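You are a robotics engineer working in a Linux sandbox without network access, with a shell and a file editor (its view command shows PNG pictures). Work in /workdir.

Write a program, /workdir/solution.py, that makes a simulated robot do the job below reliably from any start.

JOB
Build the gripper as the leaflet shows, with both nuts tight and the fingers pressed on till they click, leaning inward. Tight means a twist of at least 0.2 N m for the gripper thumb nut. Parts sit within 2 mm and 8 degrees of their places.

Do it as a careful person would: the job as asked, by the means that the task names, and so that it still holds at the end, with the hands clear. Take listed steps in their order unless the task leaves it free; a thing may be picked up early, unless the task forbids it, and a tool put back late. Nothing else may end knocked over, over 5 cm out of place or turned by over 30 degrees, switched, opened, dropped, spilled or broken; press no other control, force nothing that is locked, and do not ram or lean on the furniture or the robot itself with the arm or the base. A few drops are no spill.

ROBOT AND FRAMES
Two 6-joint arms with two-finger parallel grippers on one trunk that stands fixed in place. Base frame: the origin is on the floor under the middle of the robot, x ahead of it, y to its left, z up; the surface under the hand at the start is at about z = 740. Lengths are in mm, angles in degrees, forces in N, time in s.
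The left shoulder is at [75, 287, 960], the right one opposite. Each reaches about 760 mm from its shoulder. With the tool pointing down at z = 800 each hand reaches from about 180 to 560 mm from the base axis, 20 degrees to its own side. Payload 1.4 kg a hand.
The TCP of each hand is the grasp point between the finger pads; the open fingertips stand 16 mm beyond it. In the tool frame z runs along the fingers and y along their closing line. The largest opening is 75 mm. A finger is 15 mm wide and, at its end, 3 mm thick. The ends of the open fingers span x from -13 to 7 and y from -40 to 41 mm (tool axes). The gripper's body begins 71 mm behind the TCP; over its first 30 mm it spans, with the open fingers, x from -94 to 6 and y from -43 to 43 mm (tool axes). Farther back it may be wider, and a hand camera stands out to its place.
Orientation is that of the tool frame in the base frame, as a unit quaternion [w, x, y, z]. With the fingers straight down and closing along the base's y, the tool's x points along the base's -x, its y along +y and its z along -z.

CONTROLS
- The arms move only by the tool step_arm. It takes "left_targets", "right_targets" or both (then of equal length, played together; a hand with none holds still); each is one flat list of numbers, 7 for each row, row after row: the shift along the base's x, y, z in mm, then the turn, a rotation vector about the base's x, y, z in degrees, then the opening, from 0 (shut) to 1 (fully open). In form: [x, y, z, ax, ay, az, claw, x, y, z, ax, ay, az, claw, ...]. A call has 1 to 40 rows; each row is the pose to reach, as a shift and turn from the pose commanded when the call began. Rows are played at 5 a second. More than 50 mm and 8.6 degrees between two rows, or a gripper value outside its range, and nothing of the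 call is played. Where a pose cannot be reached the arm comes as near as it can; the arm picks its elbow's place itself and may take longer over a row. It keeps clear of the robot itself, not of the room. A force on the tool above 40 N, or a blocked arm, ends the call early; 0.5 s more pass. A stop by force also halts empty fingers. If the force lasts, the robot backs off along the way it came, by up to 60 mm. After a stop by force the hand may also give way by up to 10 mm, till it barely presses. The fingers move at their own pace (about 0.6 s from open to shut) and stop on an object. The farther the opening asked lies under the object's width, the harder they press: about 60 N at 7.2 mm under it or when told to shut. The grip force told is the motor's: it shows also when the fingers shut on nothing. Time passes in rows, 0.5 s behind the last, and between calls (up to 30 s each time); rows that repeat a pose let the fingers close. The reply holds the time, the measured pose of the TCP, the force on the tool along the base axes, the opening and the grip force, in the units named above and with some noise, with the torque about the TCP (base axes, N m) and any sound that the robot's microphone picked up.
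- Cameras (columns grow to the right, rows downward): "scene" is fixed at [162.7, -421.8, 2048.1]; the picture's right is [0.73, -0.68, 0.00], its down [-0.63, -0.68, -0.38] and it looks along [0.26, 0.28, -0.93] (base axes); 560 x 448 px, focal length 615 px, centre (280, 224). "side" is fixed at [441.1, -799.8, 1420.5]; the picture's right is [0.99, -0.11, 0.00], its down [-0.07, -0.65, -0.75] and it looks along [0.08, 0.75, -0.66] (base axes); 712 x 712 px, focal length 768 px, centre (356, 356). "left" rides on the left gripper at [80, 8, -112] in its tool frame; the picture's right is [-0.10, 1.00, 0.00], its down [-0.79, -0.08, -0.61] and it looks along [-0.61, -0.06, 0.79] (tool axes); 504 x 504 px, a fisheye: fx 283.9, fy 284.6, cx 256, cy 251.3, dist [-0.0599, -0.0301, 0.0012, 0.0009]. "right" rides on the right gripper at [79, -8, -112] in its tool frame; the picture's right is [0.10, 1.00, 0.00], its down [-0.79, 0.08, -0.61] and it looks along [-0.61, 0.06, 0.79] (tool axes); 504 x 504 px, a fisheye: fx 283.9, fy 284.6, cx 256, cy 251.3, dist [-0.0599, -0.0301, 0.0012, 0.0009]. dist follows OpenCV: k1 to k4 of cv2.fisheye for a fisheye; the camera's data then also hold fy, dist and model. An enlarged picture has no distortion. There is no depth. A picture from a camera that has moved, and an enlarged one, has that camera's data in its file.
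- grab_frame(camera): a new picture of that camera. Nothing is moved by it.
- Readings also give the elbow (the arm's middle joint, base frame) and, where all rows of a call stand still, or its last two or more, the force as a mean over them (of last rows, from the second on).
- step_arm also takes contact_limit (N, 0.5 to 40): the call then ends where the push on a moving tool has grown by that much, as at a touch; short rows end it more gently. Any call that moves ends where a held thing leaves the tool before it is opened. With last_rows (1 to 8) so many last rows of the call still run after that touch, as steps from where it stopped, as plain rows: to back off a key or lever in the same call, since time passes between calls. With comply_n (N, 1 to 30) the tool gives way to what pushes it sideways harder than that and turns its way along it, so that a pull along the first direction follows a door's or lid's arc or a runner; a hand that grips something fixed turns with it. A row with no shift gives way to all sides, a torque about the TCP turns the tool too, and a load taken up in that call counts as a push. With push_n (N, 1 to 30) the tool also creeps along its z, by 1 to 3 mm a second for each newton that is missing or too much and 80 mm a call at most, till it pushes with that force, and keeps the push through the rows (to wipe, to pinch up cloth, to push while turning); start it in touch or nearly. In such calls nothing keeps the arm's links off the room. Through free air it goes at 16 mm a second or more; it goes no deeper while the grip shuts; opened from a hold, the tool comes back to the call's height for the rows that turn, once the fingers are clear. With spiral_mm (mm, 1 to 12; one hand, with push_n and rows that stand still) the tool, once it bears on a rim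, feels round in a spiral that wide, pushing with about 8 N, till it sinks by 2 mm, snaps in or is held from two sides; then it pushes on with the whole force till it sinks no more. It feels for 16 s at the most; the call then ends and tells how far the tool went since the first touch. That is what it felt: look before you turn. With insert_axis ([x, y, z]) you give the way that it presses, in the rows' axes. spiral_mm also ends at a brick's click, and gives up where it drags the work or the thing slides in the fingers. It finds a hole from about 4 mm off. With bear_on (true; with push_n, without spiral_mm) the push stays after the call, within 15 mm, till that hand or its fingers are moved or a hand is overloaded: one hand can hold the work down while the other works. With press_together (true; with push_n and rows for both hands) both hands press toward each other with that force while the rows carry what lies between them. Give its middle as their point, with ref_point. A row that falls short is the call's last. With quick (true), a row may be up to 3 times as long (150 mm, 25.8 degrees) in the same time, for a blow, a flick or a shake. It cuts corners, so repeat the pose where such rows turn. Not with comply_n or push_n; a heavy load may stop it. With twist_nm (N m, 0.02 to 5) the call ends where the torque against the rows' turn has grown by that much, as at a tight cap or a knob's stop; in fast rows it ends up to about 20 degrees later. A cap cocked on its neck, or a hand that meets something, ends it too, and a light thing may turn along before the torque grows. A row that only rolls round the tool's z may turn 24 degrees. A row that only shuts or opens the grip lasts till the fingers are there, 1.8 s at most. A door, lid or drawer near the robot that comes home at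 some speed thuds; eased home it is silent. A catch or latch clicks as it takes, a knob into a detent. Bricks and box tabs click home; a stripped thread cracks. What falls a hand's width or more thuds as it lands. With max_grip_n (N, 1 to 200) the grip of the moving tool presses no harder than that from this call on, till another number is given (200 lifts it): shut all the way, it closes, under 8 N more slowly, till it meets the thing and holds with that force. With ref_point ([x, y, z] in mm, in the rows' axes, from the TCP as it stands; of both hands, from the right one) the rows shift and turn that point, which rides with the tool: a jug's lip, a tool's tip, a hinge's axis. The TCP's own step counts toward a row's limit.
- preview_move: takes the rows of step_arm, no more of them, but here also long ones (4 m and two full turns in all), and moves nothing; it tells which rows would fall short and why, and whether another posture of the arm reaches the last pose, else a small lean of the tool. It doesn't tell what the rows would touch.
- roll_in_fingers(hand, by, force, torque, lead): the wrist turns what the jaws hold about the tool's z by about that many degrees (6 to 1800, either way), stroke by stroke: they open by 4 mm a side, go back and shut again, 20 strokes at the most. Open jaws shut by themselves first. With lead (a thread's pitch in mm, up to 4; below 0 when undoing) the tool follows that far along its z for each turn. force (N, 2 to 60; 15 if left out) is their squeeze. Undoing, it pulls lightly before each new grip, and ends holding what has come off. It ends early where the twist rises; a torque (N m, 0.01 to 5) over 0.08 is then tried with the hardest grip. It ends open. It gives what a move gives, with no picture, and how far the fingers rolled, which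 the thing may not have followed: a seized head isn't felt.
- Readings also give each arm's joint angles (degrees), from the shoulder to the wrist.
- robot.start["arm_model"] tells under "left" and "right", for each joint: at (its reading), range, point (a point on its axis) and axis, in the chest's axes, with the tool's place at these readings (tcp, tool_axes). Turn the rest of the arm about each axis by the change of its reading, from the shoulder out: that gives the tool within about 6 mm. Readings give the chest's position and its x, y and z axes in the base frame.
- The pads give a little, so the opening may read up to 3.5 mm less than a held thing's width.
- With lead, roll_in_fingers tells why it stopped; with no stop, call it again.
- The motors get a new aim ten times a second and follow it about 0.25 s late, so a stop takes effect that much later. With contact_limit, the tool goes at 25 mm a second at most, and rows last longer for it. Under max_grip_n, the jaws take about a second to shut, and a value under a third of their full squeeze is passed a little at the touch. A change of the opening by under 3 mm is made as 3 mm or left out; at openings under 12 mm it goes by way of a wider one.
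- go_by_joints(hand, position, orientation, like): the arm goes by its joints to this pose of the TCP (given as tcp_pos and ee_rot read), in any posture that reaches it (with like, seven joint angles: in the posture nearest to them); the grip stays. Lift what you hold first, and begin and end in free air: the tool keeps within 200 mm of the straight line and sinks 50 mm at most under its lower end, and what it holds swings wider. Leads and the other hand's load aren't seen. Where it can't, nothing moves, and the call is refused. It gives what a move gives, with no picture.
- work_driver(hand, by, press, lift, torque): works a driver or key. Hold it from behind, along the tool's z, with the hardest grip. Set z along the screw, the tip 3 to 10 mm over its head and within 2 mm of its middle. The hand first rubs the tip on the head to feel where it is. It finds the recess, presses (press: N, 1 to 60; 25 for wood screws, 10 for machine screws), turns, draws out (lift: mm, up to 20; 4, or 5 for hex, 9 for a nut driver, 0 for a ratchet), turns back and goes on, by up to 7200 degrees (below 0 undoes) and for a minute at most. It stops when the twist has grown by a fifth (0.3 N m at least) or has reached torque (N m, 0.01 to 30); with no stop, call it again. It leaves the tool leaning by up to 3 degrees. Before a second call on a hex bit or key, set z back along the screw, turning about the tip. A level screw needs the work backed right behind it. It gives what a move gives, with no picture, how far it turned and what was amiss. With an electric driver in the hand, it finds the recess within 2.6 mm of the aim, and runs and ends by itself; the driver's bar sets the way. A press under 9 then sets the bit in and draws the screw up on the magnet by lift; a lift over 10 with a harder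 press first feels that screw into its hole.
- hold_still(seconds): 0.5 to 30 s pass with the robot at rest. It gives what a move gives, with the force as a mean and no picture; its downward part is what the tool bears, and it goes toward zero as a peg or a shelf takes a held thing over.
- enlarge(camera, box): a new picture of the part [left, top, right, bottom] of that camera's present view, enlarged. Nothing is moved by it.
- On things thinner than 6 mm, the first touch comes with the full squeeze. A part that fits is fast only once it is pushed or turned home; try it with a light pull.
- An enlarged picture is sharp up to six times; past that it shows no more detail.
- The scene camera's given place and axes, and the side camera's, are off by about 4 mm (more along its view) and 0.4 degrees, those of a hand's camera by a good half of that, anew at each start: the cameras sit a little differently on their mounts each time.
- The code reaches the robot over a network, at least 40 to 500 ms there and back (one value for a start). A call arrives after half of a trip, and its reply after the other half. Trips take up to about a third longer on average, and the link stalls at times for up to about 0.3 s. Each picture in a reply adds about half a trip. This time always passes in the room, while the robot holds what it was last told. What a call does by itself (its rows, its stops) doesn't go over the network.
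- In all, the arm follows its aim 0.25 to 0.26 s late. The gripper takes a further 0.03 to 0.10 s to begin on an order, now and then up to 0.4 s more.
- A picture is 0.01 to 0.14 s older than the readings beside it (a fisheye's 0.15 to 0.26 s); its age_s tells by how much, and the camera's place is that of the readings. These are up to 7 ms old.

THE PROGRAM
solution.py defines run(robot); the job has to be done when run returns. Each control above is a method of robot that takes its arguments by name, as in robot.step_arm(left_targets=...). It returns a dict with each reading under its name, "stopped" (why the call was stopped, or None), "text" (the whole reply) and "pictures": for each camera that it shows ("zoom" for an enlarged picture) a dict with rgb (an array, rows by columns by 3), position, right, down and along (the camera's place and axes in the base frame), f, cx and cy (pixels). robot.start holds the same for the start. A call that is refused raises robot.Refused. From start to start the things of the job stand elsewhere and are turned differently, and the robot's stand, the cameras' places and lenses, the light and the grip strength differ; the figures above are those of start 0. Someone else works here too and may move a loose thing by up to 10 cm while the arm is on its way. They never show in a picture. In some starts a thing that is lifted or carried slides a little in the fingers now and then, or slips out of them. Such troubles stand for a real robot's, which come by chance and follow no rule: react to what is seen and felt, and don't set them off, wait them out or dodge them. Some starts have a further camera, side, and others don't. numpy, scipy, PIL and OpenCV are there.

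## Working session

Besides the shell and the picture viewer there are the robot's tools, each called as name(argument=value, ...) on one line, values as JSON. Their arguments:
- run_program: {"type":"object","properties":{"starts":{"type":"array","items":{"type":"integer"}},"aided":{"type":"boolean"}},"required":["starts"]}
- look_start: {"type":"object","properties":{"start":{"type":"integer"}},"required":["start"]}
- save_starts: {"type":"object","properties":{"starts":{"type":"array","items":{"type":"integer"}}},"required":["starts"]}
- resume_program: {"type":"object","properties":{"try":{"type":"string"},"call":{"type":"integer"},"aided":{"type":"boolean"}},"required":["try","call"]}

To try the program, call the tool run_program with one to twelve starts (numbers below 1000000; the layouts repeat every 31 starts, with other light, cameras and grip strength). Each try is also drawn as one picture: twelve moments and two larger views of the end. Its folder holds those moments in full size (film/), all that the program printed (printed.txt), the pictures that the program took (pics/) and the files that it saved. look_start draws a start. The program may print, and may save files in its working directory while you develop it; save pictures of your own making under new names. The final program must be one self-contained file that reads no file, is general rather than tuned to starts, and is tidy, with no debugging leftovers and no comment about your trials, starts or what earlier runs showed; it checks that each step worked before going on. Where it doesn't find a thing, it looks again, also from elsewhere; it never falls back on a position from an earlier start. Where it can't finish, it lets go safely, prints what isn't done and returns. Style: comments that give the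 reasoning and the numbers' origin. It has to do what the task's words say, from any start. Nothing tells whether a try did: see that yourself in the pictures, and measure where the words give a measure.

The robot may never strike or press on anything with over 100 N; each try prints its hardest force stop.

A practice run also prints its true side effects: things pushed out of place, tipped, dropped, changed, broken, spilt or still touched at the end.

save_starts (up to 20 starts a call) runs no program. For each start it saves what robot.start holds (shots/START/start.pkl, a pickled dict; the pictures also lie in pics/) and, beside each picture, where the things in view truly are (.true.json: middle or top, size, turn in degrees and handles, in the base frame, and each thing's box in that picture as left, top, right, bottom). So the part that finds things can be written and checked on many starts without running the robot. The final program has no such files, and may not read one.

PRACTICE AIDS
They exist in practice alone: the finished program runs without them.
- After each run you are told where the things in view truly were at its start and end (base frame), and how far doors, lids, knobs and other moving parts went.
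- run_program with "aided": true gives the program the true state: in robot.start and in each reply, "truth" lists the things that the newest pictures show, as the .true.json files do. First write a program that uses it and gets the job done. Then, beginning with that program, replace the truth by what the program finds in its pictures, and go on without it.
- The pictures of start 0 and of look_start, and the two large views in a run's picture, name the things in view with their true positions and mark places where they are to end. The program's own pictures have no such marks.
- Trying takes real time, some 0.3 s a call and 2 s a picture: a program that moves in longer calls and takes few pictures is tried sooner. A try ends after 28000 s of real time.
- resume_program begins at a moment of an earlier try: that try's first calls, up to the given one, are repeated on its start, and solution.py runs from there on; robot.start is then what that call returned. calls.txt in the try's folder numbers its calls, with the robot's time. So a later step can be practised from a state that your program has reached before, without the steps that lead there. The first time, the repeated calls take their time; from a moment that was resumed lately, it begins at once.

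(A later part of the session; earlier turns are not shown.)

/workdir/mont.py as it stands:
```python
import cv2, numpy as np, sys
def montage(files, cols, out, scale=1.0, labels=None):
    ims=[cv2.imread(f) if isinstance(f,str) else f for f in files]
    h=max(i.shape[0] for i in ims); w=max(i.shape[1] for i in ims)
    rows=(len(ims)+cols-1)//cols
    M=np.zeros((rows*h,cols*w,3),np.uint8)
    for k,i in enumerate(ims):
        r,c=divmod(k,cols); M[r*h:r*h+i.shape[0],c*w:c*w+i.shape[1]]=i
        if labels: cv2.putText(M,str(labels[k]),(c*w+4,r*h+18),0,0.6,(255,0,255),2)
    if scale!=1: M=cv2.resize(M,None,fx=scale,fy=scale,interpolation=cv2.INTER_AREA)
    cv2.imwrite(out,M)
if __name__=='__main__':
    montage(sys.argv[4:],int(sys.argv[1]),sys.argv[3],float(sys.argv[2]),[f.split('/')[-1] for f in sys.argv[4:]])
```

```bash
cd /workdir; cat src/g_arm.py src/h_grasp.py src/i_scene.py
```

```text
from f_belief import *
# ---------------------------------------------------------------------------------------------
# An arm: where its tool truly is, and how to get it to a true pose in spite of soft joints
# ---------------------------------------------------------------------------------------------
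class Trouble(Exception):
    """A step went wrong and has to be begun anew."""


class Slipped(Trouble):
    pass


WANDER = 0.04         # degrees: what the model of the flaws leaves unexplained in a joint
PLAY = 0.15           # degrees: the usual backlash to either side
ROW_MM, ROW_DEGREES = 30.0, 7.0


class Arm:
    def __init__(self, robot, hand, belief):
        self.robot, self.hand, self.belief = robot, hand, belief
        self.chain = Chain(robot.start, hand)
        self.side = 1 if hand == "left" else -1
        # The flaws, sized from camera views in many postures: each link is off by a millimetre or
        # two, each joint's zero by some degrees, and each joint sags under load and has backlash.
        links = [block_diag(doubts(1.3, 1.3, 1.3), doubts(0.3, 0.3, 0.3) + 3 ** 2 * np.outer(a, a))
                 for a in self.chain.axes]
        self.span = belief.add(block_diag(*links, doubts(1, 1, 1, 0.3, 0.3, 0.3),
                                          doubts(0.01, 0.1, 0.1, 0.4, 0.4, 0.4), doubts(*[PLAY] * 6)))
        self.wander = belief.add(doubts(*[WANDER] * 6))
        self.lens = Picture(robot.start["pictures"][hand])
        self.mount = inv(self.chain.tool) @ self.lens.told
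        self.camera = Frame(belief, self, self.mount, doubts(2.5, 2.5, 3, 0.3, 0.3, 0.3))
        self.q, self.aim = self.chain.at.copy(), self.chain.at.copy()
        self.slack = np.zeros(6)      # where each joint lies in its backlash, from -1 to 1
        self.width = self.opening = robot.start[hand + "_width"]
        self.held_width, self.load = None, 0.0
        self.reply = robot.start

    # ----- where the tool truly is

    def torques(self, q):
        """Gravity's torque on each joint in N m, from a rough guess of the links' masses in kg."""
        links = self.chain.links(q)
        at = [link[:3, 3] / 1000 for link in links]
        masses = [(1, (at[1] + at[2]) / 2, 1.5), (2, (at[2] + at[3]) / 2, 1.0), (3, at[4], 0.5),
                  (4, at[5], 0.4), (5, apply(links[6], [-44, 0, -90]) / 1000, 0.8), (5, at[6], self.load)]
        moments = np.array([sum(kg * (where - at[j]) for last, where, kg in masses if last >= j)
                            for j in range(6)])
        axes = np.array([link[:3, :3] @ axis for link, axis in zip(links, self.chain.axes)])
        return np.sum(np.cross(moments, -9.81 * Z) * axes, 1)

    def links(self, q):
        flaws = self.belief.mean[self.span].reshape(9, 6)
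        extra = flaws[7] * self.torques(q) + flaws[8] * self.slack + self.belief.mean[self.wander]
        return self.chain.links(q + extra, flaws[:7])

    @property
    def pose(self):
        return self.links(self.q)[-1]

    def rates(self, at):
        links, back = self.links(self.q), inv(at)
        joints = self.chain.jacobian(links, at)
        out = np.zeros((6, len(self.belief.mean)))
        out[:, self.span] = np.hstack([carried(back @ link) for link in links]
                                      + [joints * self.torques(self.q), joints * self.slack])
        out[:, self.wander] = joints
        return out

    @property
    def offsets(self):
        """By how many degrees the joints truly stand beyond their readings."""
        return self.chain.inverse(self.pose)[0] - self.q

    def joints_for(self, tool):
        """The readings at which the tool is truly at that pose, or as near as the arm gets."""
        q = self.chain.inverse(tool)[0] - self.offsets
        low, high = (self.chain.limits + [1.5, -1.5]).T
        low[2] = 21      # the elbow is straight at 14 degrees
        for _ in range(4):
            q = np.clip(q, low, high)
            links = self.links(q)
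            weights = np.array([1, 1, 1, 4, 4, 4.0])
            rates = self.chain.jacobian(links, links[-1]) * weights[:, None]
            miss = gap(np.eye(4), inv(links[-1]) @ tool) * weights
            q = q + np.linalg.solve(rates.T @ rates + 0.001 * np.eye(6), rates.T @ miss)
        return np.clip(q, low, high)

    def strain(self, tools, offsets=None):
        """A cost for tool poses near the end of the arm's reach or of a joint; inf beyond."""
        q, bend = self.chain.inverse(tools)
        offsets = self.offsets if offsets is None else offsets
        q, bend = q - offsets, np.minimum(bend, bend - offsets[2])
        room = np.minimum(q - self.chain.limits[:, 0], self.chain.limits[:, 1] - q).min(-1)
        cost = np.maximum(34 - bend, 0) / 3 + np.maximum(14 - room, 0) / 3
        # Folded up tighter than 135 degrees, the hand nears the arm's own base.
        return np.where((bend > 16) & (bend < 135) & (room > 5), cost, np.inf)

    def take_joints(self, q):
        change = q - self.q
        self.q = q
        self.slack = np.clip(self.slack - change / PLAY, -1, 1)
        kept = np.exp(-np.abs(change) / 6 - norm(change) / 30)
        self.belief.fade(self.wander, kept, doubts(*WANDER * np.sqrt(1 - kept ** 2)))

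    def read(self, reply):
        """The joint angles come rounded to 0.1 degree; the TCP's reading makes them finer."""
        self.reply, self.width = reply, reply[self.hand + "_width"]
        w, x, y, z = reply[self.hand + "_ee_rot"]
        told = pose(reply[self.hand + "_tcp_pos"], Rotation.from_quat([x, y, z, w]).as_matrix())
        q = np.array(reply[self.hand + "_joint angles"], float)[JOINTS]
        links = self.chain.links(q)
        weights = 1 / np.array([0.08, 0.08, 0.08, 0.05, 0.05, 0.05])
        rates = self.chain.jacobian(links, links[-1]) * weights[:, None]
        miss = gap(np.eye(4), inv(links[-1]) @ told) * weights
        self.take_joints(q + np.linalg.solve(rates.T @ rates + np.eye(6) / 0.04 ** 2, rates.T @ miss))

    def shoot(self, box=None):
        """A picture from the hand's camera, enlarged if a box is given."""
        if box is None:
            picture = Picture(self.robot.grab_frame(camera=self.hand)["pictures"][self.hand])
        else:
            picture = Picture(self.robot.enlarge(camera=self.hand, box=box)["pictures"]["zoom"])
        q, bend = self.chain.inverse(picture.told @ inv(self.mount))
        if bend > 20:
            self.take_joints(q)
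        return picture

    # ----- moving

    def play(self, aims, opening=None, pace=1.0, rest=0, **options):
        """Leads the joints' aim through these, in rows as long as pace allows, and rests some rows."""
        if opening is not None:
            self.opening = float(np.clip(opening, 0, MOST_OPENING))
        path = [self.aim]
        for aim in aims:
            start = path[-1]
            tools = [self.chain.forward(start + (aim - start) * s) for s in (0, 0.25, 0.5, 0.75, 1)]
            longest = max(max(norm(g[:3]) / ROW_MM, norm(g[3:]) / ROW_DEGREES)
                          for g in map(gap, tools, tools[1:]))
            count = max(1, int(np.ceil(4 * longest / pace)))
            path += [start + (aim - start) * (k + 1) / count for k in range(count)]
        path = path[1:] + path[-1:] * rest
        for first in range(0, len(path), 40):
            rows, origin = path[first:first + 40], self.chain.forward(self.aim)
            targets = [float(v) for q in rows
                       for v in (*gap(origin, self.chain.forward(q)), self.opening / MOST_OPENING)]
            self.read(self.robot.step_arm(**{self.hand + "_targets": targets}, **options))
            self.aim = self.q.copy() if self.reply["stopped"] else rows[-1]
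            # The pads give by up to 3.5 mm.
            if self.held_width and self.width < max(self.held_width - 5, self.held_width / 4):
                raise Slipped("it slipped out of the fingers")
            if self.reply["stopped"]:
                raise Trouble(f"the {self.hand} arm was stopped: {self.reply['stopped']}")

    def follow(self, tools, **options):
        """Moves the aim as the tool would have to move, which keeps the lead that the joints'
        friction takes up."""
        self.play([self.aim + self.joints_for(tool) - self.q for tool in tools], **options)

    def glide(self, tool, **options):
        """To a true pose along a straight line."""
        start = self.pose
        way = gap(start, tool)
        count = int(np.ceil(max(norm(way[:3]) / 12, norm(way[3:]) / 5, 1)))
        self.follow([moved(start, way * (k + 1) / count) for k in range(count)], **options)

    def miss(self, tool, way=Z):
        """What is left to a pose: how far down against that way, and the rest. Turns under 0.3
        degrees are let be: the wrist sticks that much."""
        miss = gap(self.pose, tool)
        left = -miss[2] / way[2]
        return left, np.r_[miss[:3] + left * way, miss[3:] - np.clip(miss[3:], -0.3, 0.3)]

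    def nudge(self, down, aside, way=Z):
        """One short step of the aim. Returns how far the tool went down."""
        here = self.pose
        self.follow([moved(here, aside * [0.6, 0.6, 0.6, 0.4, 0.4, 0.4] - np.r_[down * way, 0, 0, 0])])
        return here[2, 3] - self.pose[2, 3]

    def approach(self, tool, within, way=Z):
        """Down through free air to a pose, steering by the readings. It never turns back, for at
        each turn the joints stick over some 10 mm of aim; and it keeps higher while it is off."""
        idle = 0
        for _ in range(25):
            left, aside = self.miss(tool, way)
            off = max(norm(aside[:3]), 0.7 * norm(aside[3:]))
            if left < 1.0 and (off < within or idle == 5):
                return
            idle += left < 1.0
            self.nudge(np.clip(min(0.5 * left + 0.6, left - 0.5 * (off - within)), 0, 8), aside, way)

    def lower(self, tool, patience, step=1.5, play=0.0, way=Z):
        """Goes down to a pose in short steps, or till the tool bears on something. It doesn't steer
        against misses smaller than play.

        Force readings drown in the joints' friction, so a touch is told by the aim running ahead
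        by patience mm (about 1 N each). Returns by how much it did, or 0 if the pose was reached."""
        pressed = 0.0
        while pressed < patience:
            left, aside = self.miss(tool, way)
            if left < 0.3:
                return 0.0
            aside[:3] *= max(0.0, 1 - play / max(norm(aside[:3]), 1e-9))
            down = min(step, max(1.5, 0.5 * left), left + 0.4)
            pressed = max(0.0, pressed + down - 2.5 * max(self.nudge(down, aside, way), -0.1))
        return pressed

    def ease(self, pressed, keep=0.0):
        """Takes back the push that lower has left."""
        if pressed > keep:
            self.follow([shifted(self.pose, Z * (pressed - keep))])
        return min(pressed, keep)

    def circle(self, radius, twist=0.0):
        """Leads the aim once round a level circle and back, rocking it about the upright."""
        here = self.pose
        sizes = [0.6] + [1.0] * 9 + [0.6, 0.0]
        angles = np.radians(45 * np.arange(len(sizes)))
        self.follow([moved(here, size * np.r_[radius * np.cos(a), radius * np.sin(a), 0, 0, 0,
                                              twist * np.sin(1.5 * a)]) for size, a in zip(sizes, angles)])

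    def open(self, opening):
        self.held_width, self.load = None, 0.0
        self.play([self.aim], opening, rest=1, max_grip_n=200)

    def shut(self, force):
        self.play([self.aim], 0, rest=2, max_grip_n=force)


from g_arm import *
# ---------------------------------------------------------------------------------------------
# How each part can be held, how it can lie, and which of its poses look and fit alike
# ---------------------------------------------------------------------------------------------
MAT_Z = 740.0
LEANS = (0, 4, -4, 7, -7, 10, -10)


def turns(count, flip=False):
    about_z = [level(0, 0, 0, 360 * k / count) for k in range(count)]
    return about_z + [p @ pose(Z * flip, rot(X * 180)) for p in about_z if flip]


class Kind:
    """A kind of part. Each hold is (point between two faces, closing axis, width, depths that the
    jaws' ends may reach beyond that point, leans of the closing axis, cost). force is the grip in N,
    tilt the most that the tool may be off the upright when the part is built in."""

    def __init__(self, name, alike, weight_at, force, tilt, holds, mass=0.0):
        self.name, self.shape, self.alike, self.mass = name, SHAPES[name], np.array(alike), mass
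        self.weight_at, self.force, self.tilt, self.holds = np.array(weight_at, float), force, tilt, holds
        self.is_round = len(alike) >= 16
        self._grasps = self._rests = None

    @property
    def grasps(self):
        """Tool poses in the part's frame, with their widths, costs, pinched points, and for each
        the two grasps that come 10 degrees further round (itself where there is none)."""
        if self._grasps is None:
            found, numbers = [], {}
            for hold, (point, axis, width, depths, leans, cost) in enumerate(self.holds):
                first = -Z if abs(axis @ Z) < 0.5 else X
                for side, depth, lean, step in product((1, -1), depths, leans, range(36)):
                    along = rot(axis * 10 * step) @ first
                    turn = np.c_[np.cross(side * axis, along), side * axis, along]
                    straight = pose(point - turn @ [PAD_X, 0, JAW_END - depth], turn)
                    # With a lean, the higher jaw still has to reach that depth.
                    deeper = width / 2 * abs(np.tan(np.radians(lean)))
                    tool = turned(straight, turn[:, 0] * lean, np.array(point, float))
                    tool = shifted(tool, tool[:3, 2] * deeper)
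                    if clearance(hand_shapes(straight, width + 7), [(self.shape, np.eye(4))], 2) >= 1.5:
                        numbers[hold, side, depth, lean, step] = len(found)
                        found.append((tool, width, cost + abs(lean) / 2 + depths.index(depth), (point, axis)))
            beside = [[numbers.get((*key[:4], (key[4] + by) % 36), number) for by in (-1, 1)]
                      for key, number in numbers.items()]
            self._grasps = [np.array(column, float) for column in zip(*found)] + [np.array(beside)]
        return self._grasps

    @property
    def rests(self):
        """The poses in which it lies still on z = 0, with its weight over the origin; upright first."""
        if self._rests is None:
            corners, self._rests = self.shape.corners, []
            downs = [-Z, Z] + ([X] if self.is_round else list(Solid(corners).normals))
            for down in downs:
                lie = Rotation.align_vectors([-Z], [down])[0].as_matrix()
                points = (corners - self.weight_at) @ lie.T
                foot = points[points[:, 2] < points[:, 2].min() + 0.05, :2]
                rolls = self.is_round and down is X
                if not rolls and (np.linalg.matrix_rank(foot - foot[0], 0.1) < 2
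                                  or ConvexHull(foot).equations[:, 2].max() > 0.12 * points[:, 2].min()):
                    continue
                known = [(rest @ self.alike)[:, 2, :3] for rest in self._rests]
                if not any((ups @ lie[2]).max() > 0.999 for ups in known):
                    self._rests.append(pose(-lie @ self.weight_at - Z * points[:, 2].min(), lie))
        return self._rests


BETWEEN_TEETH = rot(Z * 11.25) @ Y
KINDS = {kind.name: kind for kind in (
    Kind("body", turns(1), (0, 0, 22), 60, 35,
         [((0, 0, 26), Y, 58, (9, 5), LEANS, 0)], mass=0.5),
    Kind("servo", turns(1), (0, 0, 18), 30, 20,
         [((0, 0, 31), Y, 20, (3.5,), (0,), 0), ((0, 0, 31), X, 40, (3.5,), (0,), 3),
          ((0, 0, 19), Y, 20, (5,), (0,), 2), ((0, 0, 19), X, 40, (5,), (0,), 3)]),
    Kind("spacer", turns(24, 12), (0, 0, 6), 25, 20,
         [((0, 0, 6), Y, 16, (3.5, 2), (0,), 0)]),
    Kind("frame", turns(2), (0, 0, 7), 40, 20,
         [((0, 0, 10), Y, 58, (6, 2), LEANS, 0)]
         + [((0, y, 13), Y, 6.6, (4.5,), LEANS, 2) for y in (-25.7, 25.7)]),
    Kind("pinion", turns(16, 10), (0, 0, 5), 25, 20,
         [((0, 0, 5), BETWEEN_TEETH, 26.5, (2.5, 1), (0,), 0)]),
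    Kind("slider", turns(1), (-13, 10, 8), 30, 20,
         [((0, 0, 25), Y, 12, (4.5,), (0,), 0), ((0, 0, 25), X, 10.8, (4.5,), (0,), 0),
          ((0, 7, 5), Y, 30, (2.5,), (0,), 4), ((-22, 18, 5), Z, 10, (2,), (0,), 4)]),
    Kind("cover", turns(2), (0, 0, 2.9), 40, 10,
         [((0, 0, 2.9), Y, 58, (1.6,), LEANS, 0)]
         + [((x, y, 2.9), Y, 21.5, (4, 1.6), LEANS, 2) for x in (-26.8, 26.8) for y in (-18.25, 18.25)]),
    Kind("nut", turns(24), (0, 0, 8), 30, 1,
         [((0, 0, 9), Y, 25.3, (4.5,), (0,), 0)]),
    Kind("finger", turns(1), (-3, 0, 22), 50, 20,
         [((-5, 0, 28), Y, 20, (8,), (0,), 0), ((-8, 0, 47), X, 6, (8, 4.5), (0,), 1),
          ((0, 0, 10), X, 18, (5,), (0,), 3)]),
    Kind("tip", turns(2), (0, 0, 14), 20, 20,
         [((0, 0, 16), Y, 20.8, (8, 4), (0,), 0), ((0, 0, 16), X, 13, (8, 4), (0,), 1)]),
)}


from h_grasp import *
# ---------------------------------------------------------------------------------------------
# The things on the table, and how they are measured with a camera
# ---------------------------------------------------------------------------------------------
TRAY_FLOOR = 4.0
RIM = Shape([box(-120, 120, -125, 125, 0, 12)], [box(-116, 116, -121, 121, -1, 13)], pitch=4)
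# Room kept free round the leaflet, which leans back 30 degrees behind the trays, and the robot's stand.
KEEP_OUT = [(Shape([Solid([[x, y, z] for x, z in ((688, 740), (900, 740), (900, 1105))
                           for y in (-600, 600)])], pitch=60), np.eye(4)),
            (Shape([box(-100, 170, -600, 600, 700, 800)], pitch=60), np.eye(4))]


class NotSeen(Trouble):
    pass


class Thing(Frame):
    """A part or a tray. Its parent is None (it lies loose), an arm, or the body it is built into."""

    def __init__(self, belief, name, place, doubt):
        super().__init__(belief, None, place, doubt)
        self.name, self.shape, self.kind = name, SHAPES[name], KINDS.get(name)

    def sliding(self, mm, degrees):
        """The doubt of a thing that lies flat: it may be shifted and turned, but not tipped."""
        is_spinning = self.kind and self.kind.is_round and self.name != "pinion"
        axes = carried(pose(turn=self.pose[:3, :3].T))
        doubt = axes @ doubts(mm, mm, 0.05, 0.05, 0.05, degrees) @ axes.T
        return doubt * np.outer(*[[1, 1, 1, 1, 1, 0.001 if is_spinning else 1]] * 2) + 1e-6 * np.eye(6)

    def lay(self, place, mm, degrees):
        self.put(None, place, np.eye(6))
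        self.put(None, place, self.sliding(mm, degrees))


class Scene:
    def __init__(self, robot):
        self.robot, self.belief = robot, Belief()
        self.arms = [Arm(robot, hand, self.belief) for hand in ("left", "right")]
        self.things, self.trays = [], []

    def add(self, name, place, mm, degrees):
        thing = Thing(self.belief, name, place, np.eye(6))
        thing.lay(place, mm, degrees)
        (self.trays if name == "tray" else self.things).append(thing)
        return thing

    def children(self, parent):
        return [thing for thing in self.things if thing.parent is parent]

    def floor(self, point):
        """The height of what a loose thing lies on there."""
        for tray in self.trays:
            if np.all(np.abs(apply(inv(tray.pose), point)[:2]) < tray.shape.half[:2]):
                return MAT_Z + TRAY_FLOOR
        return MAT_Z

    def obstacles(self, *but):
        return ([(thing.shape, thing.pose) for thing in self.things if thing not in but]
                + [(RIM, tray.pose) for tray in self.trays] + KEEP_OUT)

    def relation(self, camera, thing):
        """The pose of the thing's middle in the camera's frame, and its rates."""
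        at = thing.pose @ pose(thing.shape.middle)
        return inv(camera.pose) @ at, thing.rates(at) - camera.rates(at)

    def zoom(self, arm, points):
        """A picture from the hand that is filled by these points of the room."""
        lens = arm.lens
        pixels = np.clip(lens.project(apply(inv(arm.camera.pose), points)), 60, lens.size - 60)
        half = np.clip(np.ptp(pixels, axis=0).max() / 2 + 14, 42, 190)
        middle = np.clip((pixels.min(0) + pixels.max(0)) / 2, half + 40, lens.size - half - 40)
        return arm.shoot([float(round(v)) for v in (*(middle - half), *(middle + half))])

    def measure(self, camera, pictures, thing, company=(), stray=None, least=0.3, loose=0.0):
        """Fits a thing, with others that keep their places to it within loose mm, and learns from
        that. stray is the doubt of a jump that it may have made. Returns the fit, or None."""
        where, rates = self.relation(camera, thing)
        to_camera = inv(camera.pose)
        parts = [(t.shape, inv(where) @ to_camera @ t.pose) for t in (thing, *company)]
        screens = [(t.shape, t.pose) for t in self.things if t is not thing and t not in company]
        if camera.parent:
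            screens += hand_shapes(camera.parent.pose, camera.parent.width)[:-1]
        screens = [(shape, to_camera @ place) for shape, place in screens]
        # The shapes are true to about 0.12 mm, which a small thing turns into much doubt about its
        # distance and its angles.
        error = 0.12 + loose
        size = max(norm(apply(place, shape.middle)) + shape.radius for shape, place in parts)
        view = unit(inv(where)[:3, 3])
        noise = block_diag(error ** 2 * (np.eye(3) + np.outer(view, view) * (norm(where[:3, 3]) / size / 2) ** 2),
                           np.degrees(error / size) ** 2 * np.eye(3))
        doubt = rates @ self.belief.cov @ rates.T + noise
        fit = locate(pictures, where, parts, screens, doubt, np.zeros(3))
        jumped = False
        if stray is not None:
            wider = doubt + rates[:, thing.span] @ stray @ rates[:, thing.span].T
            other = locate(pictures, where, parts, screens, wider, np.zeros(3))
            jumped = other.quality > fit.quality + 0.04
            fit = other if jumped else fit
        if fit.quality < least or fit.count < 12:
            return None
        if jumped:
            thing.blur(stray)
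        self.belief.learn(lambda: self.relation(camera, thing), noise, fit)
        return fit

    def calibrate_mount(self, arm):
        """Finds how the hand's camera sits, from the open jaws in its picture."""
        tool = Frame(self.belief, arm, np.eye(4), 1e-9 * np.eye(6))
        tool.shape = Shape([box(-1, 1, -1, 1, -1, 1)])
        jaws = hand_shapes(np.eye(4), arm.width)[:2]
        ends = apply(arm.pose, [[0, y * (arm.width / 2 + 8), z] for y in (-1, 1) for z in (16, -35)])
        pictures = [self.zoom(arm, ends)]
        where, rates = self.relation(arm.camera, tool)
        noise = doubts(0.15, 0.1, 0.15, 0.1, 0.1, 0.1)
        screens = [(Shape([box(-94, 10, -62, 62, -250, -48)], pitch=60), where)]
        fit = locate(pictures, where, jaws, screens, rates @ self.belief.cov @ rates.T + noise, np.zeros(3))
        if fit.quality > 0.3:
            self.belief.learn(lambda: self.relation(arm.camera, tool), noise, fit)
        return fit
```

```bash
cd /workdir; cat src/j_plan.py src/k_skill.py src/l_job.py
```

```text
from i_scene import *
# ---------------------------------------------------------------------------------------------
# Planning: which hand takes a part how, and where it is put down on the way if it has to be
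# regripped, turned over or passed to the other hand
# ---------------------------------------------------------------------------------------------
TRANSFER_COST = 12.0      # in the units of Arm.strain
SPOTS = [(x, side * y) for side in (1, -1) for x, y in ((330, 175), (290, 270), (340, 340))] \
    + [(470, 0), (235, 0)]
HAND_CORNERS = np.vstack([apply(place, shape.corners) for shape, place in hand_shapes(np.eye(4), 0)])
ON_JAW = np.arange(len(HAND_CORNERS)) < len(HAND_CORNERS) - len(PALM.corners) - len(CAMERA_ARM.corners)


def lowest(tools, openings):
    """The height of the hand's lowest corner, and of its lowest corner behind the jaws' ends."""
    up = tools[..., 2, :3]
    heights = up @ HAND_CORNERS.T - np.abs(up[..., 1:2]) * np.asarray(openings)[..., None] / 2 * ON_JAW
    heights = heights + tools[..., 2, 3:]
    return heights.min(-1), heights[..., HAND_CORNERS[:, 2] < -40].min(-1)


def tilt_of(tools):
    return np.degrees(np.arccos(np.clip(-tools[..., 2, 2], -1, 1)))


def way_out(tool):
    """Up, as nearly as the jaws can go without rubbing on what lies between them."""
    return unit(Z - tool[:3, 1] * tool[2, 1])


def posture_costs(arm, tools, widths, floor, rise, most_tilt=62):
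    """What it costs to grip at these tool poses and to rise from there; inf where it can't be done."""
    costs = np.full(tools.shape[:-2], np.inf)
    ends, backs = lowest(tools, np.minimum(widths + 8, MOST_OPENING))
    tilts = tilt_of(tools)
    fine = (ends > floor + 0.9) & (backs > floor + 5) & (tilts < most_tilt + 0.5)
    raised = tools[fine]
    raised[:, 2, 3] += rise
    offsets = arm.offsets
    costs[fine] = (np.maximum(arm.strain(tools[fine], offsets), arm.strain(raised, offsets))
                   + tilts[fine] / 15 + np.maximum(floor + 2.2 - ends[fine], 0)
                   + np.maximum(floor + 12 - backs[fine], 0) / 3)
    return costs


def best_opening(tool, width, obstacles):
    """The opening that leaves the most room to both the part and its neighbours, and that room."""
    margins = [min(margin, (MOST_OPENING - width) / 2) for margin in (8, 5.5, 3.5, 2.5)]
    room, margin = -np.inf, None
    for trial in margins:
        if min(trial, 6) > room:
            left = min(trial, clearance(hand_shapes(tool, width + 2 * trial), obstacles, 6))
            room, margin = max((room, margin), (left, trial), key=lambda pair: pair[0])
    return width + 2 * margin, room


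def crowding(tool, width, obstacles):
    room = best_opening(tool, width, obstacles)[1]
    return np.inf if room < 0.8 else 1.5 * max(4.5 - room, 0) + 4 * max(2 - room, 0)


class Transfer:
    """One pick and place. alike is the turn that makes the thing's pose the one meant here; goal
    is the number of the goal that is reached, or None if the thing is only laid down, at place."""

    def __init__(self, arm, alike, grasp, width, pinch, goal, place, cost):
        self.arm, self.alike, self.grasp, self.width = arm, alike, grasp, width
        self.pinch, self.axis = pinch
        self.goal, self.place, self.cost = goal, place, cost


def waypoints(scene, thing, finishing):
    """For each arm and grasp: the least cost of going on by way of a free spot on the mat, and the
    pose in which the part is then let go. finishing is the cost of going straight to the goal."""
    kind = thing.kind
    grasps, widths, costs, _, beside = kind.grasps
    others = scene.obstacles(thing)
    room = Shape([cylinder(0, 0, 2 * max(kind.shape.radius, 45) + 20, 0, 60)], pitch=10)
    spots = [p for p in SPOTS if clearance([(room, level(*p, MAT_Z))], others, 1) > 0]
    # A round part on its side might roll away, so it is only ever stood on an end.
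    rests = [rest for rest in kind.rests if not kind.is_round or abs(rest[2, 2]) > 0.9]
    places = np.array([level(*spot, MAT_Z, yaw) @ rest
                       for spot in spots for rest in rests for yaw in range(0, 360, 15)])
    tools = places[:, None] @ grasps
    taking = np.array([posture_costs(arm, tools, widths, MAT_Z, 30) for arm in scene.arms])
    # Where the jaws reach under the part, it is let go up to 5 mm over the mat.
    drops = np.clip(MAT_Z + 2.2 - lowest(tools, np.minimum(widths + 8, MOST_OPENING))[0], 0, 5)
    tools[..., 2, 3] += drops
    laying = np.array([posture_costs(arm, tools, widths, MAT_Z, 30) for arm in scene.arms]) + drops
    # A part that is let go 10 degrees off its rest drops onto it; some can't be turned over otherwise.
    choices = np.c_[np.arange(len(grasps)), beside]
    onward = np.full(finishing.shape, np.inf)
    for _ in range(3):
        rest_of_way = (taking + (costs + np.minimum(finishing, onward))[:, None]).min((0, 2))
        total = laying + rest_of_way[:, None] + TRANSFER_COST
        tipped = total.min(1)[:, choices] + [0, 8, 8]
        onward = tipped.min(2)
    used = choices[np.arange(len(grasps)), tipped.argmin(2)]
    where = np.take_along_axis(total.argmin(1), used, 1)
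    return onward, tools[where, used] @ np.linalg.inv(grasps)


def plan(scene, thing, goals, rise):
    """The first transfer of the cheapest way to one of the goals, which are entered from rise mm
    above. None if there is no way."""
    kind, arms = thing.kind, scene.arms
    grasps, widths, costs, pinches, _ = kind.grasps
    others = scene.obstacles(thing)
    picks, puts = (thing.pose @ kind.alike)[:, None] @ grasps, np.array(goals)[:, None] @ grasps
    floor = scene.floor(apply(thing.pose, thing.shape.middle))
    picking = np.array([posture_costs(arm, picks, widths, floor, 25) for arm in arms]) + costs
    putting = np.array([posture_costs(arm, puts, widths, MAT_Z, rise + 15, kind.tilt) for arm in arms])
    putting += tilt_of(puts) / 8
    known = {}

    def checked(costs_of_arms, tools, which, grasp):
        """Adds the cost of nearness to other things, which takes time, and so only when asked."""
        key = (id(tools), which, grasp)
        if key in known:
            return True
        known[key] = crowding(tools[which, grasp], widths[grasp], others)
        costs_of_arms[:, which, grasp] += known[key]
        return False

    def cheapest(onward):
        while True:
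            total = picking.min(1) + np.minimum(putting.min(1), onward)
            arm, grasp = np.unravel_index(total.argmin(), total.shape)
            if not np.isfinite(total[arm, grasp]):
                return None
            source, goal = picking[arm, :, grasp].argmin(), putting[arm, :, grasp].argmin()
            if putting[arm, goal, grasp] > onward[arm, grasp]:
                goal = None
            if checked(picking, picks, source, grasp) and (goal is None or checked(putting, puts, goal, grasp)):
                return total[arm, grasp], arm, source, grasp, goal

    best, places = cheapest(np.full((2, len(grasps)), np.inf)), None
    if best is None or best[0] > TRANSFER_COST + 4:
        for arm, goal, grasp in np.argwhere(putting < putting.min() + 8)[:400]:
            checked(putting, puts, goal, grasp)
        onward, places = waypoints(scene, thing, putting.min(1))
        best = cheapest(onward)
    if best is None:
        return None
    cost, arm, source, grasp, goal = best
    return Transfer(arms[arm], kind.alike[source], grasps[grasp], widths[grasp], pinches[grasp], goal,
                    places[arm, grasp] if goal is None else goals[goal], cost)


def within_reach(arm, tool):
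    """The pose, drawn toward the shoulder as far as the elbow needs."""
    for _ in range(30):
        if arm.chain.inverse(tool)[1] - max(arm.offsets[2], 0) > 17:
            break
        tool = shifted(tool, 5 * unit((arm.chain.shoulder - tool[:3, 3]) * [1, 1, 0]))
    return tool


def travel(scene, arm, tool, opening=None, pace=1.0):
    """From free air to free air: up no higher than needed, so that a part that slips falls gently,
    over by the joints, and down."""
    held = scene.children(arm)
    load = [(thing.shape, thing.local) for thing in held]
    obstacles = scene.obstacles(*held)
    tops = [apply(place, shape.corners)[:, 2].max() for shape, place in obstacles]
    width = max(arm.width, opening or 0)

    def room(at, enough):
        shapes = hand_shapes(at, width) + [(shape, at @ place) for shape, place in load]
        low = min(apply(place, shape.corners)[:, 2].min() for shape, place in shapes)
        near = [obstacle for obstacle, top in zip(obstacles, tops) if top > low - enough]
        return min(low - MAT_Z - TRAY_FLOOR, clearance(shapes, near, enough))

    start = arm.pose
    lower, upper = sorted((start[2, 3], tool[2, 3]))
    for height in (lower, *(upper + 20 * np.arange(10))):
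        ends = [within_reach(arm, shifted(p, Z * max(height - p[2, 3], 0))) for p in (start, tool)]
        first, last = (arm.joints_for(p) for p in ends)
        count = int(max(norm(gap(*ends)[:3]) / 12, np.abs(last - first).max() / 5)) + 2
        # At speed the tool strays some 8 mm from its path; near the ends it is slow and may have
        # less room.
        shares = sorted(np.linspace(0, 1, count + 1)[1:-1], key=lambda s: abs(s - 0.5))
        needs = [min(16, 7 + 3 * count * min(s, 1 - s)) for s in shares]
        if all(room(arm.links(first + (last - first) * s)[-1], need) >= need for s, need in zip(shares, needs)):
            break
    goal = arm.joints_for(tool)
    easing = [first + (last - first) * s for s in (0.5 / count, 1 - 0.5 / count)]
    arm.play([first, first, *easing, last, last, (last + goal) / 2, goal], opening, pace, rest=1)


from j_plan import *
# ---------------------------------------------------------------------------------------------
# Skills: look, pick up, put down, fit in
# ---------------------------------------------------------------------------------------------
def in_axes(place, matrix):
    """A 6 x 6 matrix that is given in the axes of that pose, in the room's axes."""
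    axes = carried(pose(turn=place[:3, :3]))
    return axes @ matrix @ axes.T


def corners_of(thing, grow=0.0):
    shape = thing.shape
    return apply(thing.pose, shape.middle + (shape.half + grow) * list(product((-1, 1), repeat=3)))


def doubt_between(scene, arm, thing):
    """One sigma in mm of where the thing is, as the hand's camera sees it."""
    rates = scene.relation(arm.camera, thing)[1][:3]
    return float(np.sqrt(np.linalg.eigvalsh(rates @ scene.belief.cov @ rates.T)[-1]))


def park(scene, arm):
    """Out to its own side, clear of the other arm's work and of the scene camera's view."""
    place = pose((260, 430 * arm.side, 980), rot(Z * 30 * arm.side) @ rot(Y * 180))
    if norm(gap(arm.pose, place)[:3]) > 60:
        travel(scene, arm, place)


def make_way(scene, arm):
    park(scene, scene.arms[scene.arms[0] is arm])


def spot(scene, arm, thing, stray=None):
    """Measures a thing that lies loose or is built in."""
    margin = min(3 * doubt_between(scene, arm, thing), 40) + (6 if stray is None else 16)
    picture = scene.zoom(arm, corners_of(thing, margin))
    if not scene.measure(arm.camera, [picture], thing, scene.children(thing), stray):
        raise NotSeen(f"the {thing.name} isn't where it was")
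    return picture


def check_grip(scene, arm, thing, picture=None):
    """Measures how the thing lies in the jaws. It can only have slid along the pads."""
    slide = thing.in_own_axes(in_axes(arm.pose, doubts(3, 0.05, 3, 0.3, 6, 0.3)), arm.pose[:3, 3])
    picture = picture or scene.zoom(arm, corners_of(thing, 8))
    if not scene.measure(arm.camera, [picture], thing, stray=slide):
        raise NotSeen(f"the {thing.name} isn't seen in the jaws")


def fetch(scene, thing, transfer):
    arm = transfer.arm
    make_way(scene, arm)

    def tool():
        return thing.pose @ transfer.alike @ transfer.grasp

    opening = best_opening(tool(), transfer.width, scene.obstacles(thing))[0]
    out = way_out(tool())
    beside = corners_of(thing)[:, 2].max() - lowest(tool(), opening)[0]
    travel(scene, arm, within_reach(arm, shifted(tool(), out * (beside + 22))), opening)
    spot(scene, arm, thing, thing.sliding(6, 8))
    margin = (opening - transfer.width) / 2
    arm.approach(shifted(tool(), out * (beside + 5)), margin / 4, out)
    spot(scene, arm, thing)
    if beside > 12:
        arm.approach(shifted(tool(), out * 6), margin / 4, out)
        spot(scene, arm, thing)
    arm.approach(shifted(tool(), out * 3), 0.7, out)
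    if arm.lower(tool(), 9, way=out):
        let_go(scene, arm, opening, beside + 15)
        thing.blur(thing.sliding(4, 10))
        raise Trouble(f"the jaws didn't get down beside the {thing.name}")
    arm.shut(thing.kind.force)
    if not -4.5 < arm.width - transfer.width < 2:
        width = arm.width
        let_go(scene, arm, opening, beside + 15)
        thing.blur(thing.sliding(4, 10))
        raise Trouble(f"the jaws shut to {width:.1f} mm on the {thing.name}")
    # The pads square the thing up and centre it; of a lean they may take out any share.
    held = thing.pose @ transfer.alike
    tool_now = arm.pose
    pinch, axis = apply(held, transfer.pinch), held[:3, :3] @ transfer.axis
    axis = axis * np.sign(axis @ tool_now[:3, 1])
    squaring = np.degrees(np.cross(axis, tool_now[:3, 1])) @ tool_now[:3, :3]
    lean = abs(squaring[0])
    held = turned(held, tool_now[:3, :3] @ (squaring * [0.5, 0, 1]), pinch)
    held = shifted(held, tool_now[:3, 1] * ((tool_now[:3, 3] - pinch) @ tool_now[:3, 1]))
    to_thing = carried(pose(pinch - held[:3, 3], tool_now[:3, :3]))
    thing.hand_over(arm, held, to_thing @ np.diag([1, 0, 1, 0.3, 1, 0]) @ np.linalg.inv(to_thing),
                    to_thing @ doubts(0.25, 0.15, 0.25, 0.4 + lean / 2, 1.0, 0.4) @ to_thing.T)
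    arm.held_width, arm.load = arm.width, thing.kind.mass
    arm.glide(shifted(tool_now, out * 30), pace=0.3)
    check_grip(scene, arm, thing)


def let_go(scene, arm, opening, rise):
    arm.open(opening)
    start = arm.pose
    out = way_out(start)
    # A rising tool is drawn some 3 mm toward the shoulder, so the first steps are steered.
    for height in (4, 9, 16, 26):
        if height < rise:
            arm.glide(shifted(start, out * height))
    arm.glide(within_reach(arm, shifted(start, out * rise)))


def release(scene, arm, thing, parent, place, kept, doubt):
    """Lets go of the thing, which comes to rest at that place, and rises clear of it."""
    opening = best_opening(arm.pose, arm.held_width + 1, scene.obstacles(thing))[0]
    rise = corners_of(thing)[:, 2].max() - lowest(arm.pose, opening)[0] + 20
    thing.hand_over(parent, place, kept, doubt)
    let_go(scene, arm, opening, rise)


def resting(thing, place, floor):
    """The pose in which a thing that is let go at this place comes to lie."""
    kind = thing.kind
    ups = np.vstack([(rest @ kind.alike)[:, 2, :3] for rest in kind.rests])
    up = place[:3, :3] @ ups[(ups @ place[2, :3]).argmax()]
    corners = apply(place, thing.shape.corners)
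    foot = corners[corners[:, 2] < corners[:, 2].min() + 0.5].mean(0)
    place = turned(place, unit(np.cross(up, Z)) * angle_between(up, Z), foot)
    return shifted(place, Z * (floor - apply(place, thing.shape.corners)[:, 2].min()))


def set_down(scene, arm, thing, place):
    """On the mat."""
    def tool():
        held = place @ inv(thing.local)
        under = min(apply(place, thing.shape.corners)[:, 2].min(), lowest(held, arm.width + 8)[0] - 1)
        return shifted(held, Z * (MAT_Z - under))

    travel(scene, arm, shifted(tool(), Z * 25), pace=0.8)
    check_grip(scene, arm, thing)
    arm.approach(shifted(tool(), Z * 6), 1.5)
    arm.ease(arm.lower(shifted(tool(), 1.5 * Z), 9, play=1) or arm.lower(shifted(tool(), -6 * Z), 3.5, play=1))
    lies = resting(thing, thing.pose, MAT_Z)
    release(scene, arm, thing, None, lies, np.diag([1, 1, 0, 0, 0, 1]), doubts(1, 1, 0.05, 0.05, 0.05, 2))
    spot(scene, arm, thing, thing.sliding(5, 10))


def sight(scene, arm, thing, mate, mouth):
    """Measures the held thing and its mate in one picture. mouth is where they meet first."""
    body = mate.parent or mate
    points = np.vstack([corners_of(thing, 4), mouth + 26 * np.array(list(product((-1, 1), repeat=3)))])
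    picture = scene.zoom(arm, points)
    check_grip(scene, arm, thing, picture)
    found = scene.measure(arm.camera, [picture], body, scene.children(body), body.sliding(2, 2),
                          loose=0.1 * (mate is not body))
    if mate is not body:
        found = scene.measure(arm.camera, [picture], mate) or found
    return found


def survey_body(scene, arm, body):
    """Measures all that is built so far."""
    picture = scene.zoom(arm, corners_of(body, 10))
    if not scene.measure(arm.camera, [picture], body, scene.children(body), body.sliding(5, 5), loose=0.05):
        raise NotSeen("the body isn't where it was")


def fit_in(scene, arm, thing, mate, seat, entry, push=4.0):
    """Lowers the held thing to seat(), its pose in the room; it meets its mate entry mm above."""
    def tool(height):
        return shifted(seat() @ inv(thing.local), Z * height)

    # From beside the seat the held thing hides little, and two lines of sight give the height.
    aside = unit(tool(0)[:3, 1] * [1, 1, 0])
    aside = min((aside, -aside), key=lambda way: arm.strain(shifted(tool(entry + 30), 55 * way)))
    body = mate.parent or mate
    top = max(corners_of(t)[:, 2].max() for t in (body, *scene.children(body)))
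    over = max(top - seat()[2, 3], entry) + 18
    travel(scene, arm, within_reach(arm, shifted(tool(over), 55 * aside)), pace=0.8)
    survey_body(scene, arm, body)
    check_grip(scene, arm, thing)
    arm.glide(tool(over))
    for height, within in ((entry + 14, 1.5), (entry + 4, 0.6)):
        arm.approach(tool(height), within)
        sight(scene, arm, thing, mate, seat()[:3, 3] + Z * entry)
    arm.approach(tool(entry + 2), 0.35)
    radii = [1.5, 2.5, 3.5, 4.5]
    while True:
        pressed = arm.lower(tool(entry - 4), 5)
        if not pressed:
            inside = shifted(arm.pose, Z * (seat()[2, 3] - thing.pose[2, 3]))
            pressed = arm.lower(shifted(inside, 2 * Z), 10, 3.5, 0.5) or arm.lower(shifted(inside, -4 * Z), push, play=0.5)
        height = thing.pose[2, 3] - seat()[2, 3]
        note("lowered", thing.name, "pressed", pressed, "left", gap(seat(), thing.pose))
        if height < 2:
            break
        if not radii:
            raise Trouble(f"the {thing.name} doesn't go in")
        arm.circle(radii.pop(0), 2.0)
        pressed = arm.ease(pressed, keep=2)
    arm.ease(pressed)
    release(scene, arm, thing, body, seat(), np.zeros((6, 6)), doubts(0.3, 0.3, 0.2, 0.3, 0.3, 0.5))
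    survey_body(scene, arm, body)
    spot(scene, arm, thing, doubts(0.5, 0.5, 4, 2, 2, 2))


def note(*words):
    pass
from k_skill import *
# ---------------------------------------------------------------------------------------------
# The job
# ---------------------------------------------------------------------------------------------
BENCH = (345.0, 0.0)      # here both hands reach all of the gripper with their tools upright


def orient(scene, arm):
    """At first the hand may be 30 mm from where it is read. A wide view of all things ties it to them."""
    tray = max(scene.trays, key=lambda tray: arm.side * tray.pose[1, 3])
    make_way(scene, arm)
    for x, z in ((400, 960), (470, 890)):
        turn = rot(Z * 20 * arm.side * (z < 900)) @ rot(Y * 170)
        travel(scene, arm, within_reach(arm, pose((x, 0.8 * tray.pose[1, 3], z), turn)), MOST_OPENING)
        if not scene.measure(arm.camera, [arm.shoot()], tray, scene.things, loose=1.0, least=0.2):
            raise NotSeen("the trays aren't seen from the hand")


def bring(scene, thing, goals, rise):
    """Gets the thing into a hand that can take it to one of the goals; tells the arm and the goal."""
    for _ in range(5):
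        transfer = plan(scene, thing, goals, rise)
        if transfer is None:
            raise Trouble(f"neither hand can take the {thing.name}")
        note("PLAN", thing.name, transfer.arm.hand, "cost", transfer.cost, "width", transfer.width, "goal", transfer.goal, "tilt", tilt_of(thing.pose @ transfer.alike @ transfer.grasp), tilt_of(transfer.place @ transfer.grasp))
        fetch(scene, thing, transfer)
        if transfer.goal is not None:
            return transfer.arm, transfer.goal
        set_down(scene, transfer.arm, thing, transfer.place)
    raise Trouble(f"the {thing.name} doesn't come to lie as planned")


def move_body(scene, body):
    goals = [level(*BENCH, MAT_Z, yaw) for yaw in (0, 90, 180, 270)]
    arm, goal = bring(scene, body, goals, 10)
    set_down(scene, arm, body, goals[goal])


def build_in(scene, name, mate, seat, entry, push=4.0):
    loose = [thing for thing in scene.things if thing.name == name and thing.parent is None]
    thing = loose[0]
    alikes = [alike for alike in thing.kind.alike if alike[2, 2] > 0]
    arm, goal = bring(scene, thing, [seat() @ alike for alike in alikes], entry)
    mark(scene, "held " + name)
    fit_in(scene, arm, thing, mate, lambda: seat() @ alikes[goal], entry, push)
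    return thing


def slider_seat(body, frame, pinion, side):
    """Along the frame's pocket, where its teeth fall between the pinion's."""
    guide = frame.pose @ level(0, 0, 6, 180 * (frame.pose[:3, 0] @ body.pose[:3, 0] * side < 0))
    gear = inv(guide) @ pinion.pose
    return guide @ level(26 + gear[0, 3] - 12 * np.radians(wrap(yaw_of(gear), 22.5)), 0, 0)


def mark(scene, label):
    pass
```

```bash
cd /workdir; cat truth.py lg.sh lv.sh ov.sh; ls runs; ls runs/017_start0; cat runs/013_start0/printed.txt | tail -20
```

```text
import sys; sys.path.insert(0,'/workdir/src')
from a_geom import *
import json,glob
NAMES={'gripper body':'body','guide frame':'frame','slotted cover':'cover','servo motor':'servo','gripper thumb nut':'nut','rubber fingertip':'tip','brass spacer':'spacer','brass pinion':'pinion','toothed slider':'slider','gripper finger':'finger'}
MID={'slider':(-22,7,15.4),'finger':(-2.5,0,28.5)}
def all_truth(s):
    out={}
    for f in glob.glob('/workdir/shots/%d/pics/*.true.json'%(s%31)):
        for t in json.load(open(f))['things']: out[t['name'],tuple(t['centre'])]=t
    return list(out.values())
def true_pose(t):
    n=NAMES[t['name']]; R=rot(Z*t['yaw'])@(rot(X*90) if t['tilt']>45 else np.eye(3))
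    p=pose(np.array(t['centre'])-R@MID.get(n,(0,0,0)),R)
    p[2,3]=t['foot_top_z'][0]+(10 if t['tilt']>45 else 0)
    return n,p
def fill(sc,truth,mm=1,deg=1):
    for t in truth:
        if t['name'] in NAMES: sc.add(*true_pose(t),mm,deg)
        elif 'tray' in t['name'] and not sc.trays:
            x,y=t['centre'][:2]; sc.add('tray',level(x,y,740,t['yaw']),mm,deg)
            sc.add('tray',level(550,y+(490 if 'finger' in t['name'] else -490),740,-90),10,2)
#!/bin/bash
# usage: lg.sh run [from_call to_call] ; without moves
grep -v '^[0-9]* t[0-9]* r[0-9]*      [lr] at' runs/$1/log.txt | awk -v a=${2:-0} -v b=${3:-999999} '($1>=a && $1<=b) || $1 !~ /^[0-9]+$/' | sed 's/ cpu [0-9.]*//; s/  */ /g'
#!/bin/bash
awk -v a=${2:-0} -v b=${3:-999999} '($1>=a && $1<=b)' runs/$1/log.txt | sed 's/ cpu [0-9.]*//; s/  */ /g; s/ T \[.*//; s/\(\.[0-9]\)[0-9]/\1/g; s/ t[0-9]* r[0-9]*//'
#!/bin/bash
# usage: ov.sh run cols scale n1 n2 ...
r=$1; c=$2; s=$3; shift 3; f=""; for n in "$@"; do f="$f runs/$r/ov/$(printf %04d $n).jpg"; done
python - $c $s $f <<'P'
import sys,cv2; sys.path.insert(0,'/workdir')
from mont import montage
ims=[cv2.resize(cv2.imread(f),(600,600),interpolation=cv2.INTER_AREA) for f in sys.argv[3:]]
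montage(ims,int(sys.argv[1]),'/workdir/pics/m.png',float(sys.argv[2]))
P
001_start0
004_start0
005_start0
005_start11
005_start3
005_start8
006_start11
006_start40
007_start11
007_start38
008_start11
008_start38
009_start0
009_start11
009_start38
009_start5
010_start0
011_start0
012_start0
013_start0
014_start0
015_start0
015_start11
015_start5
016_start0
017_start0
calls.txt
film
film.png
joints.txt
log.txt
ov
pics
printed.txt
solution.py
calls 780 real 369 cpu 16
```

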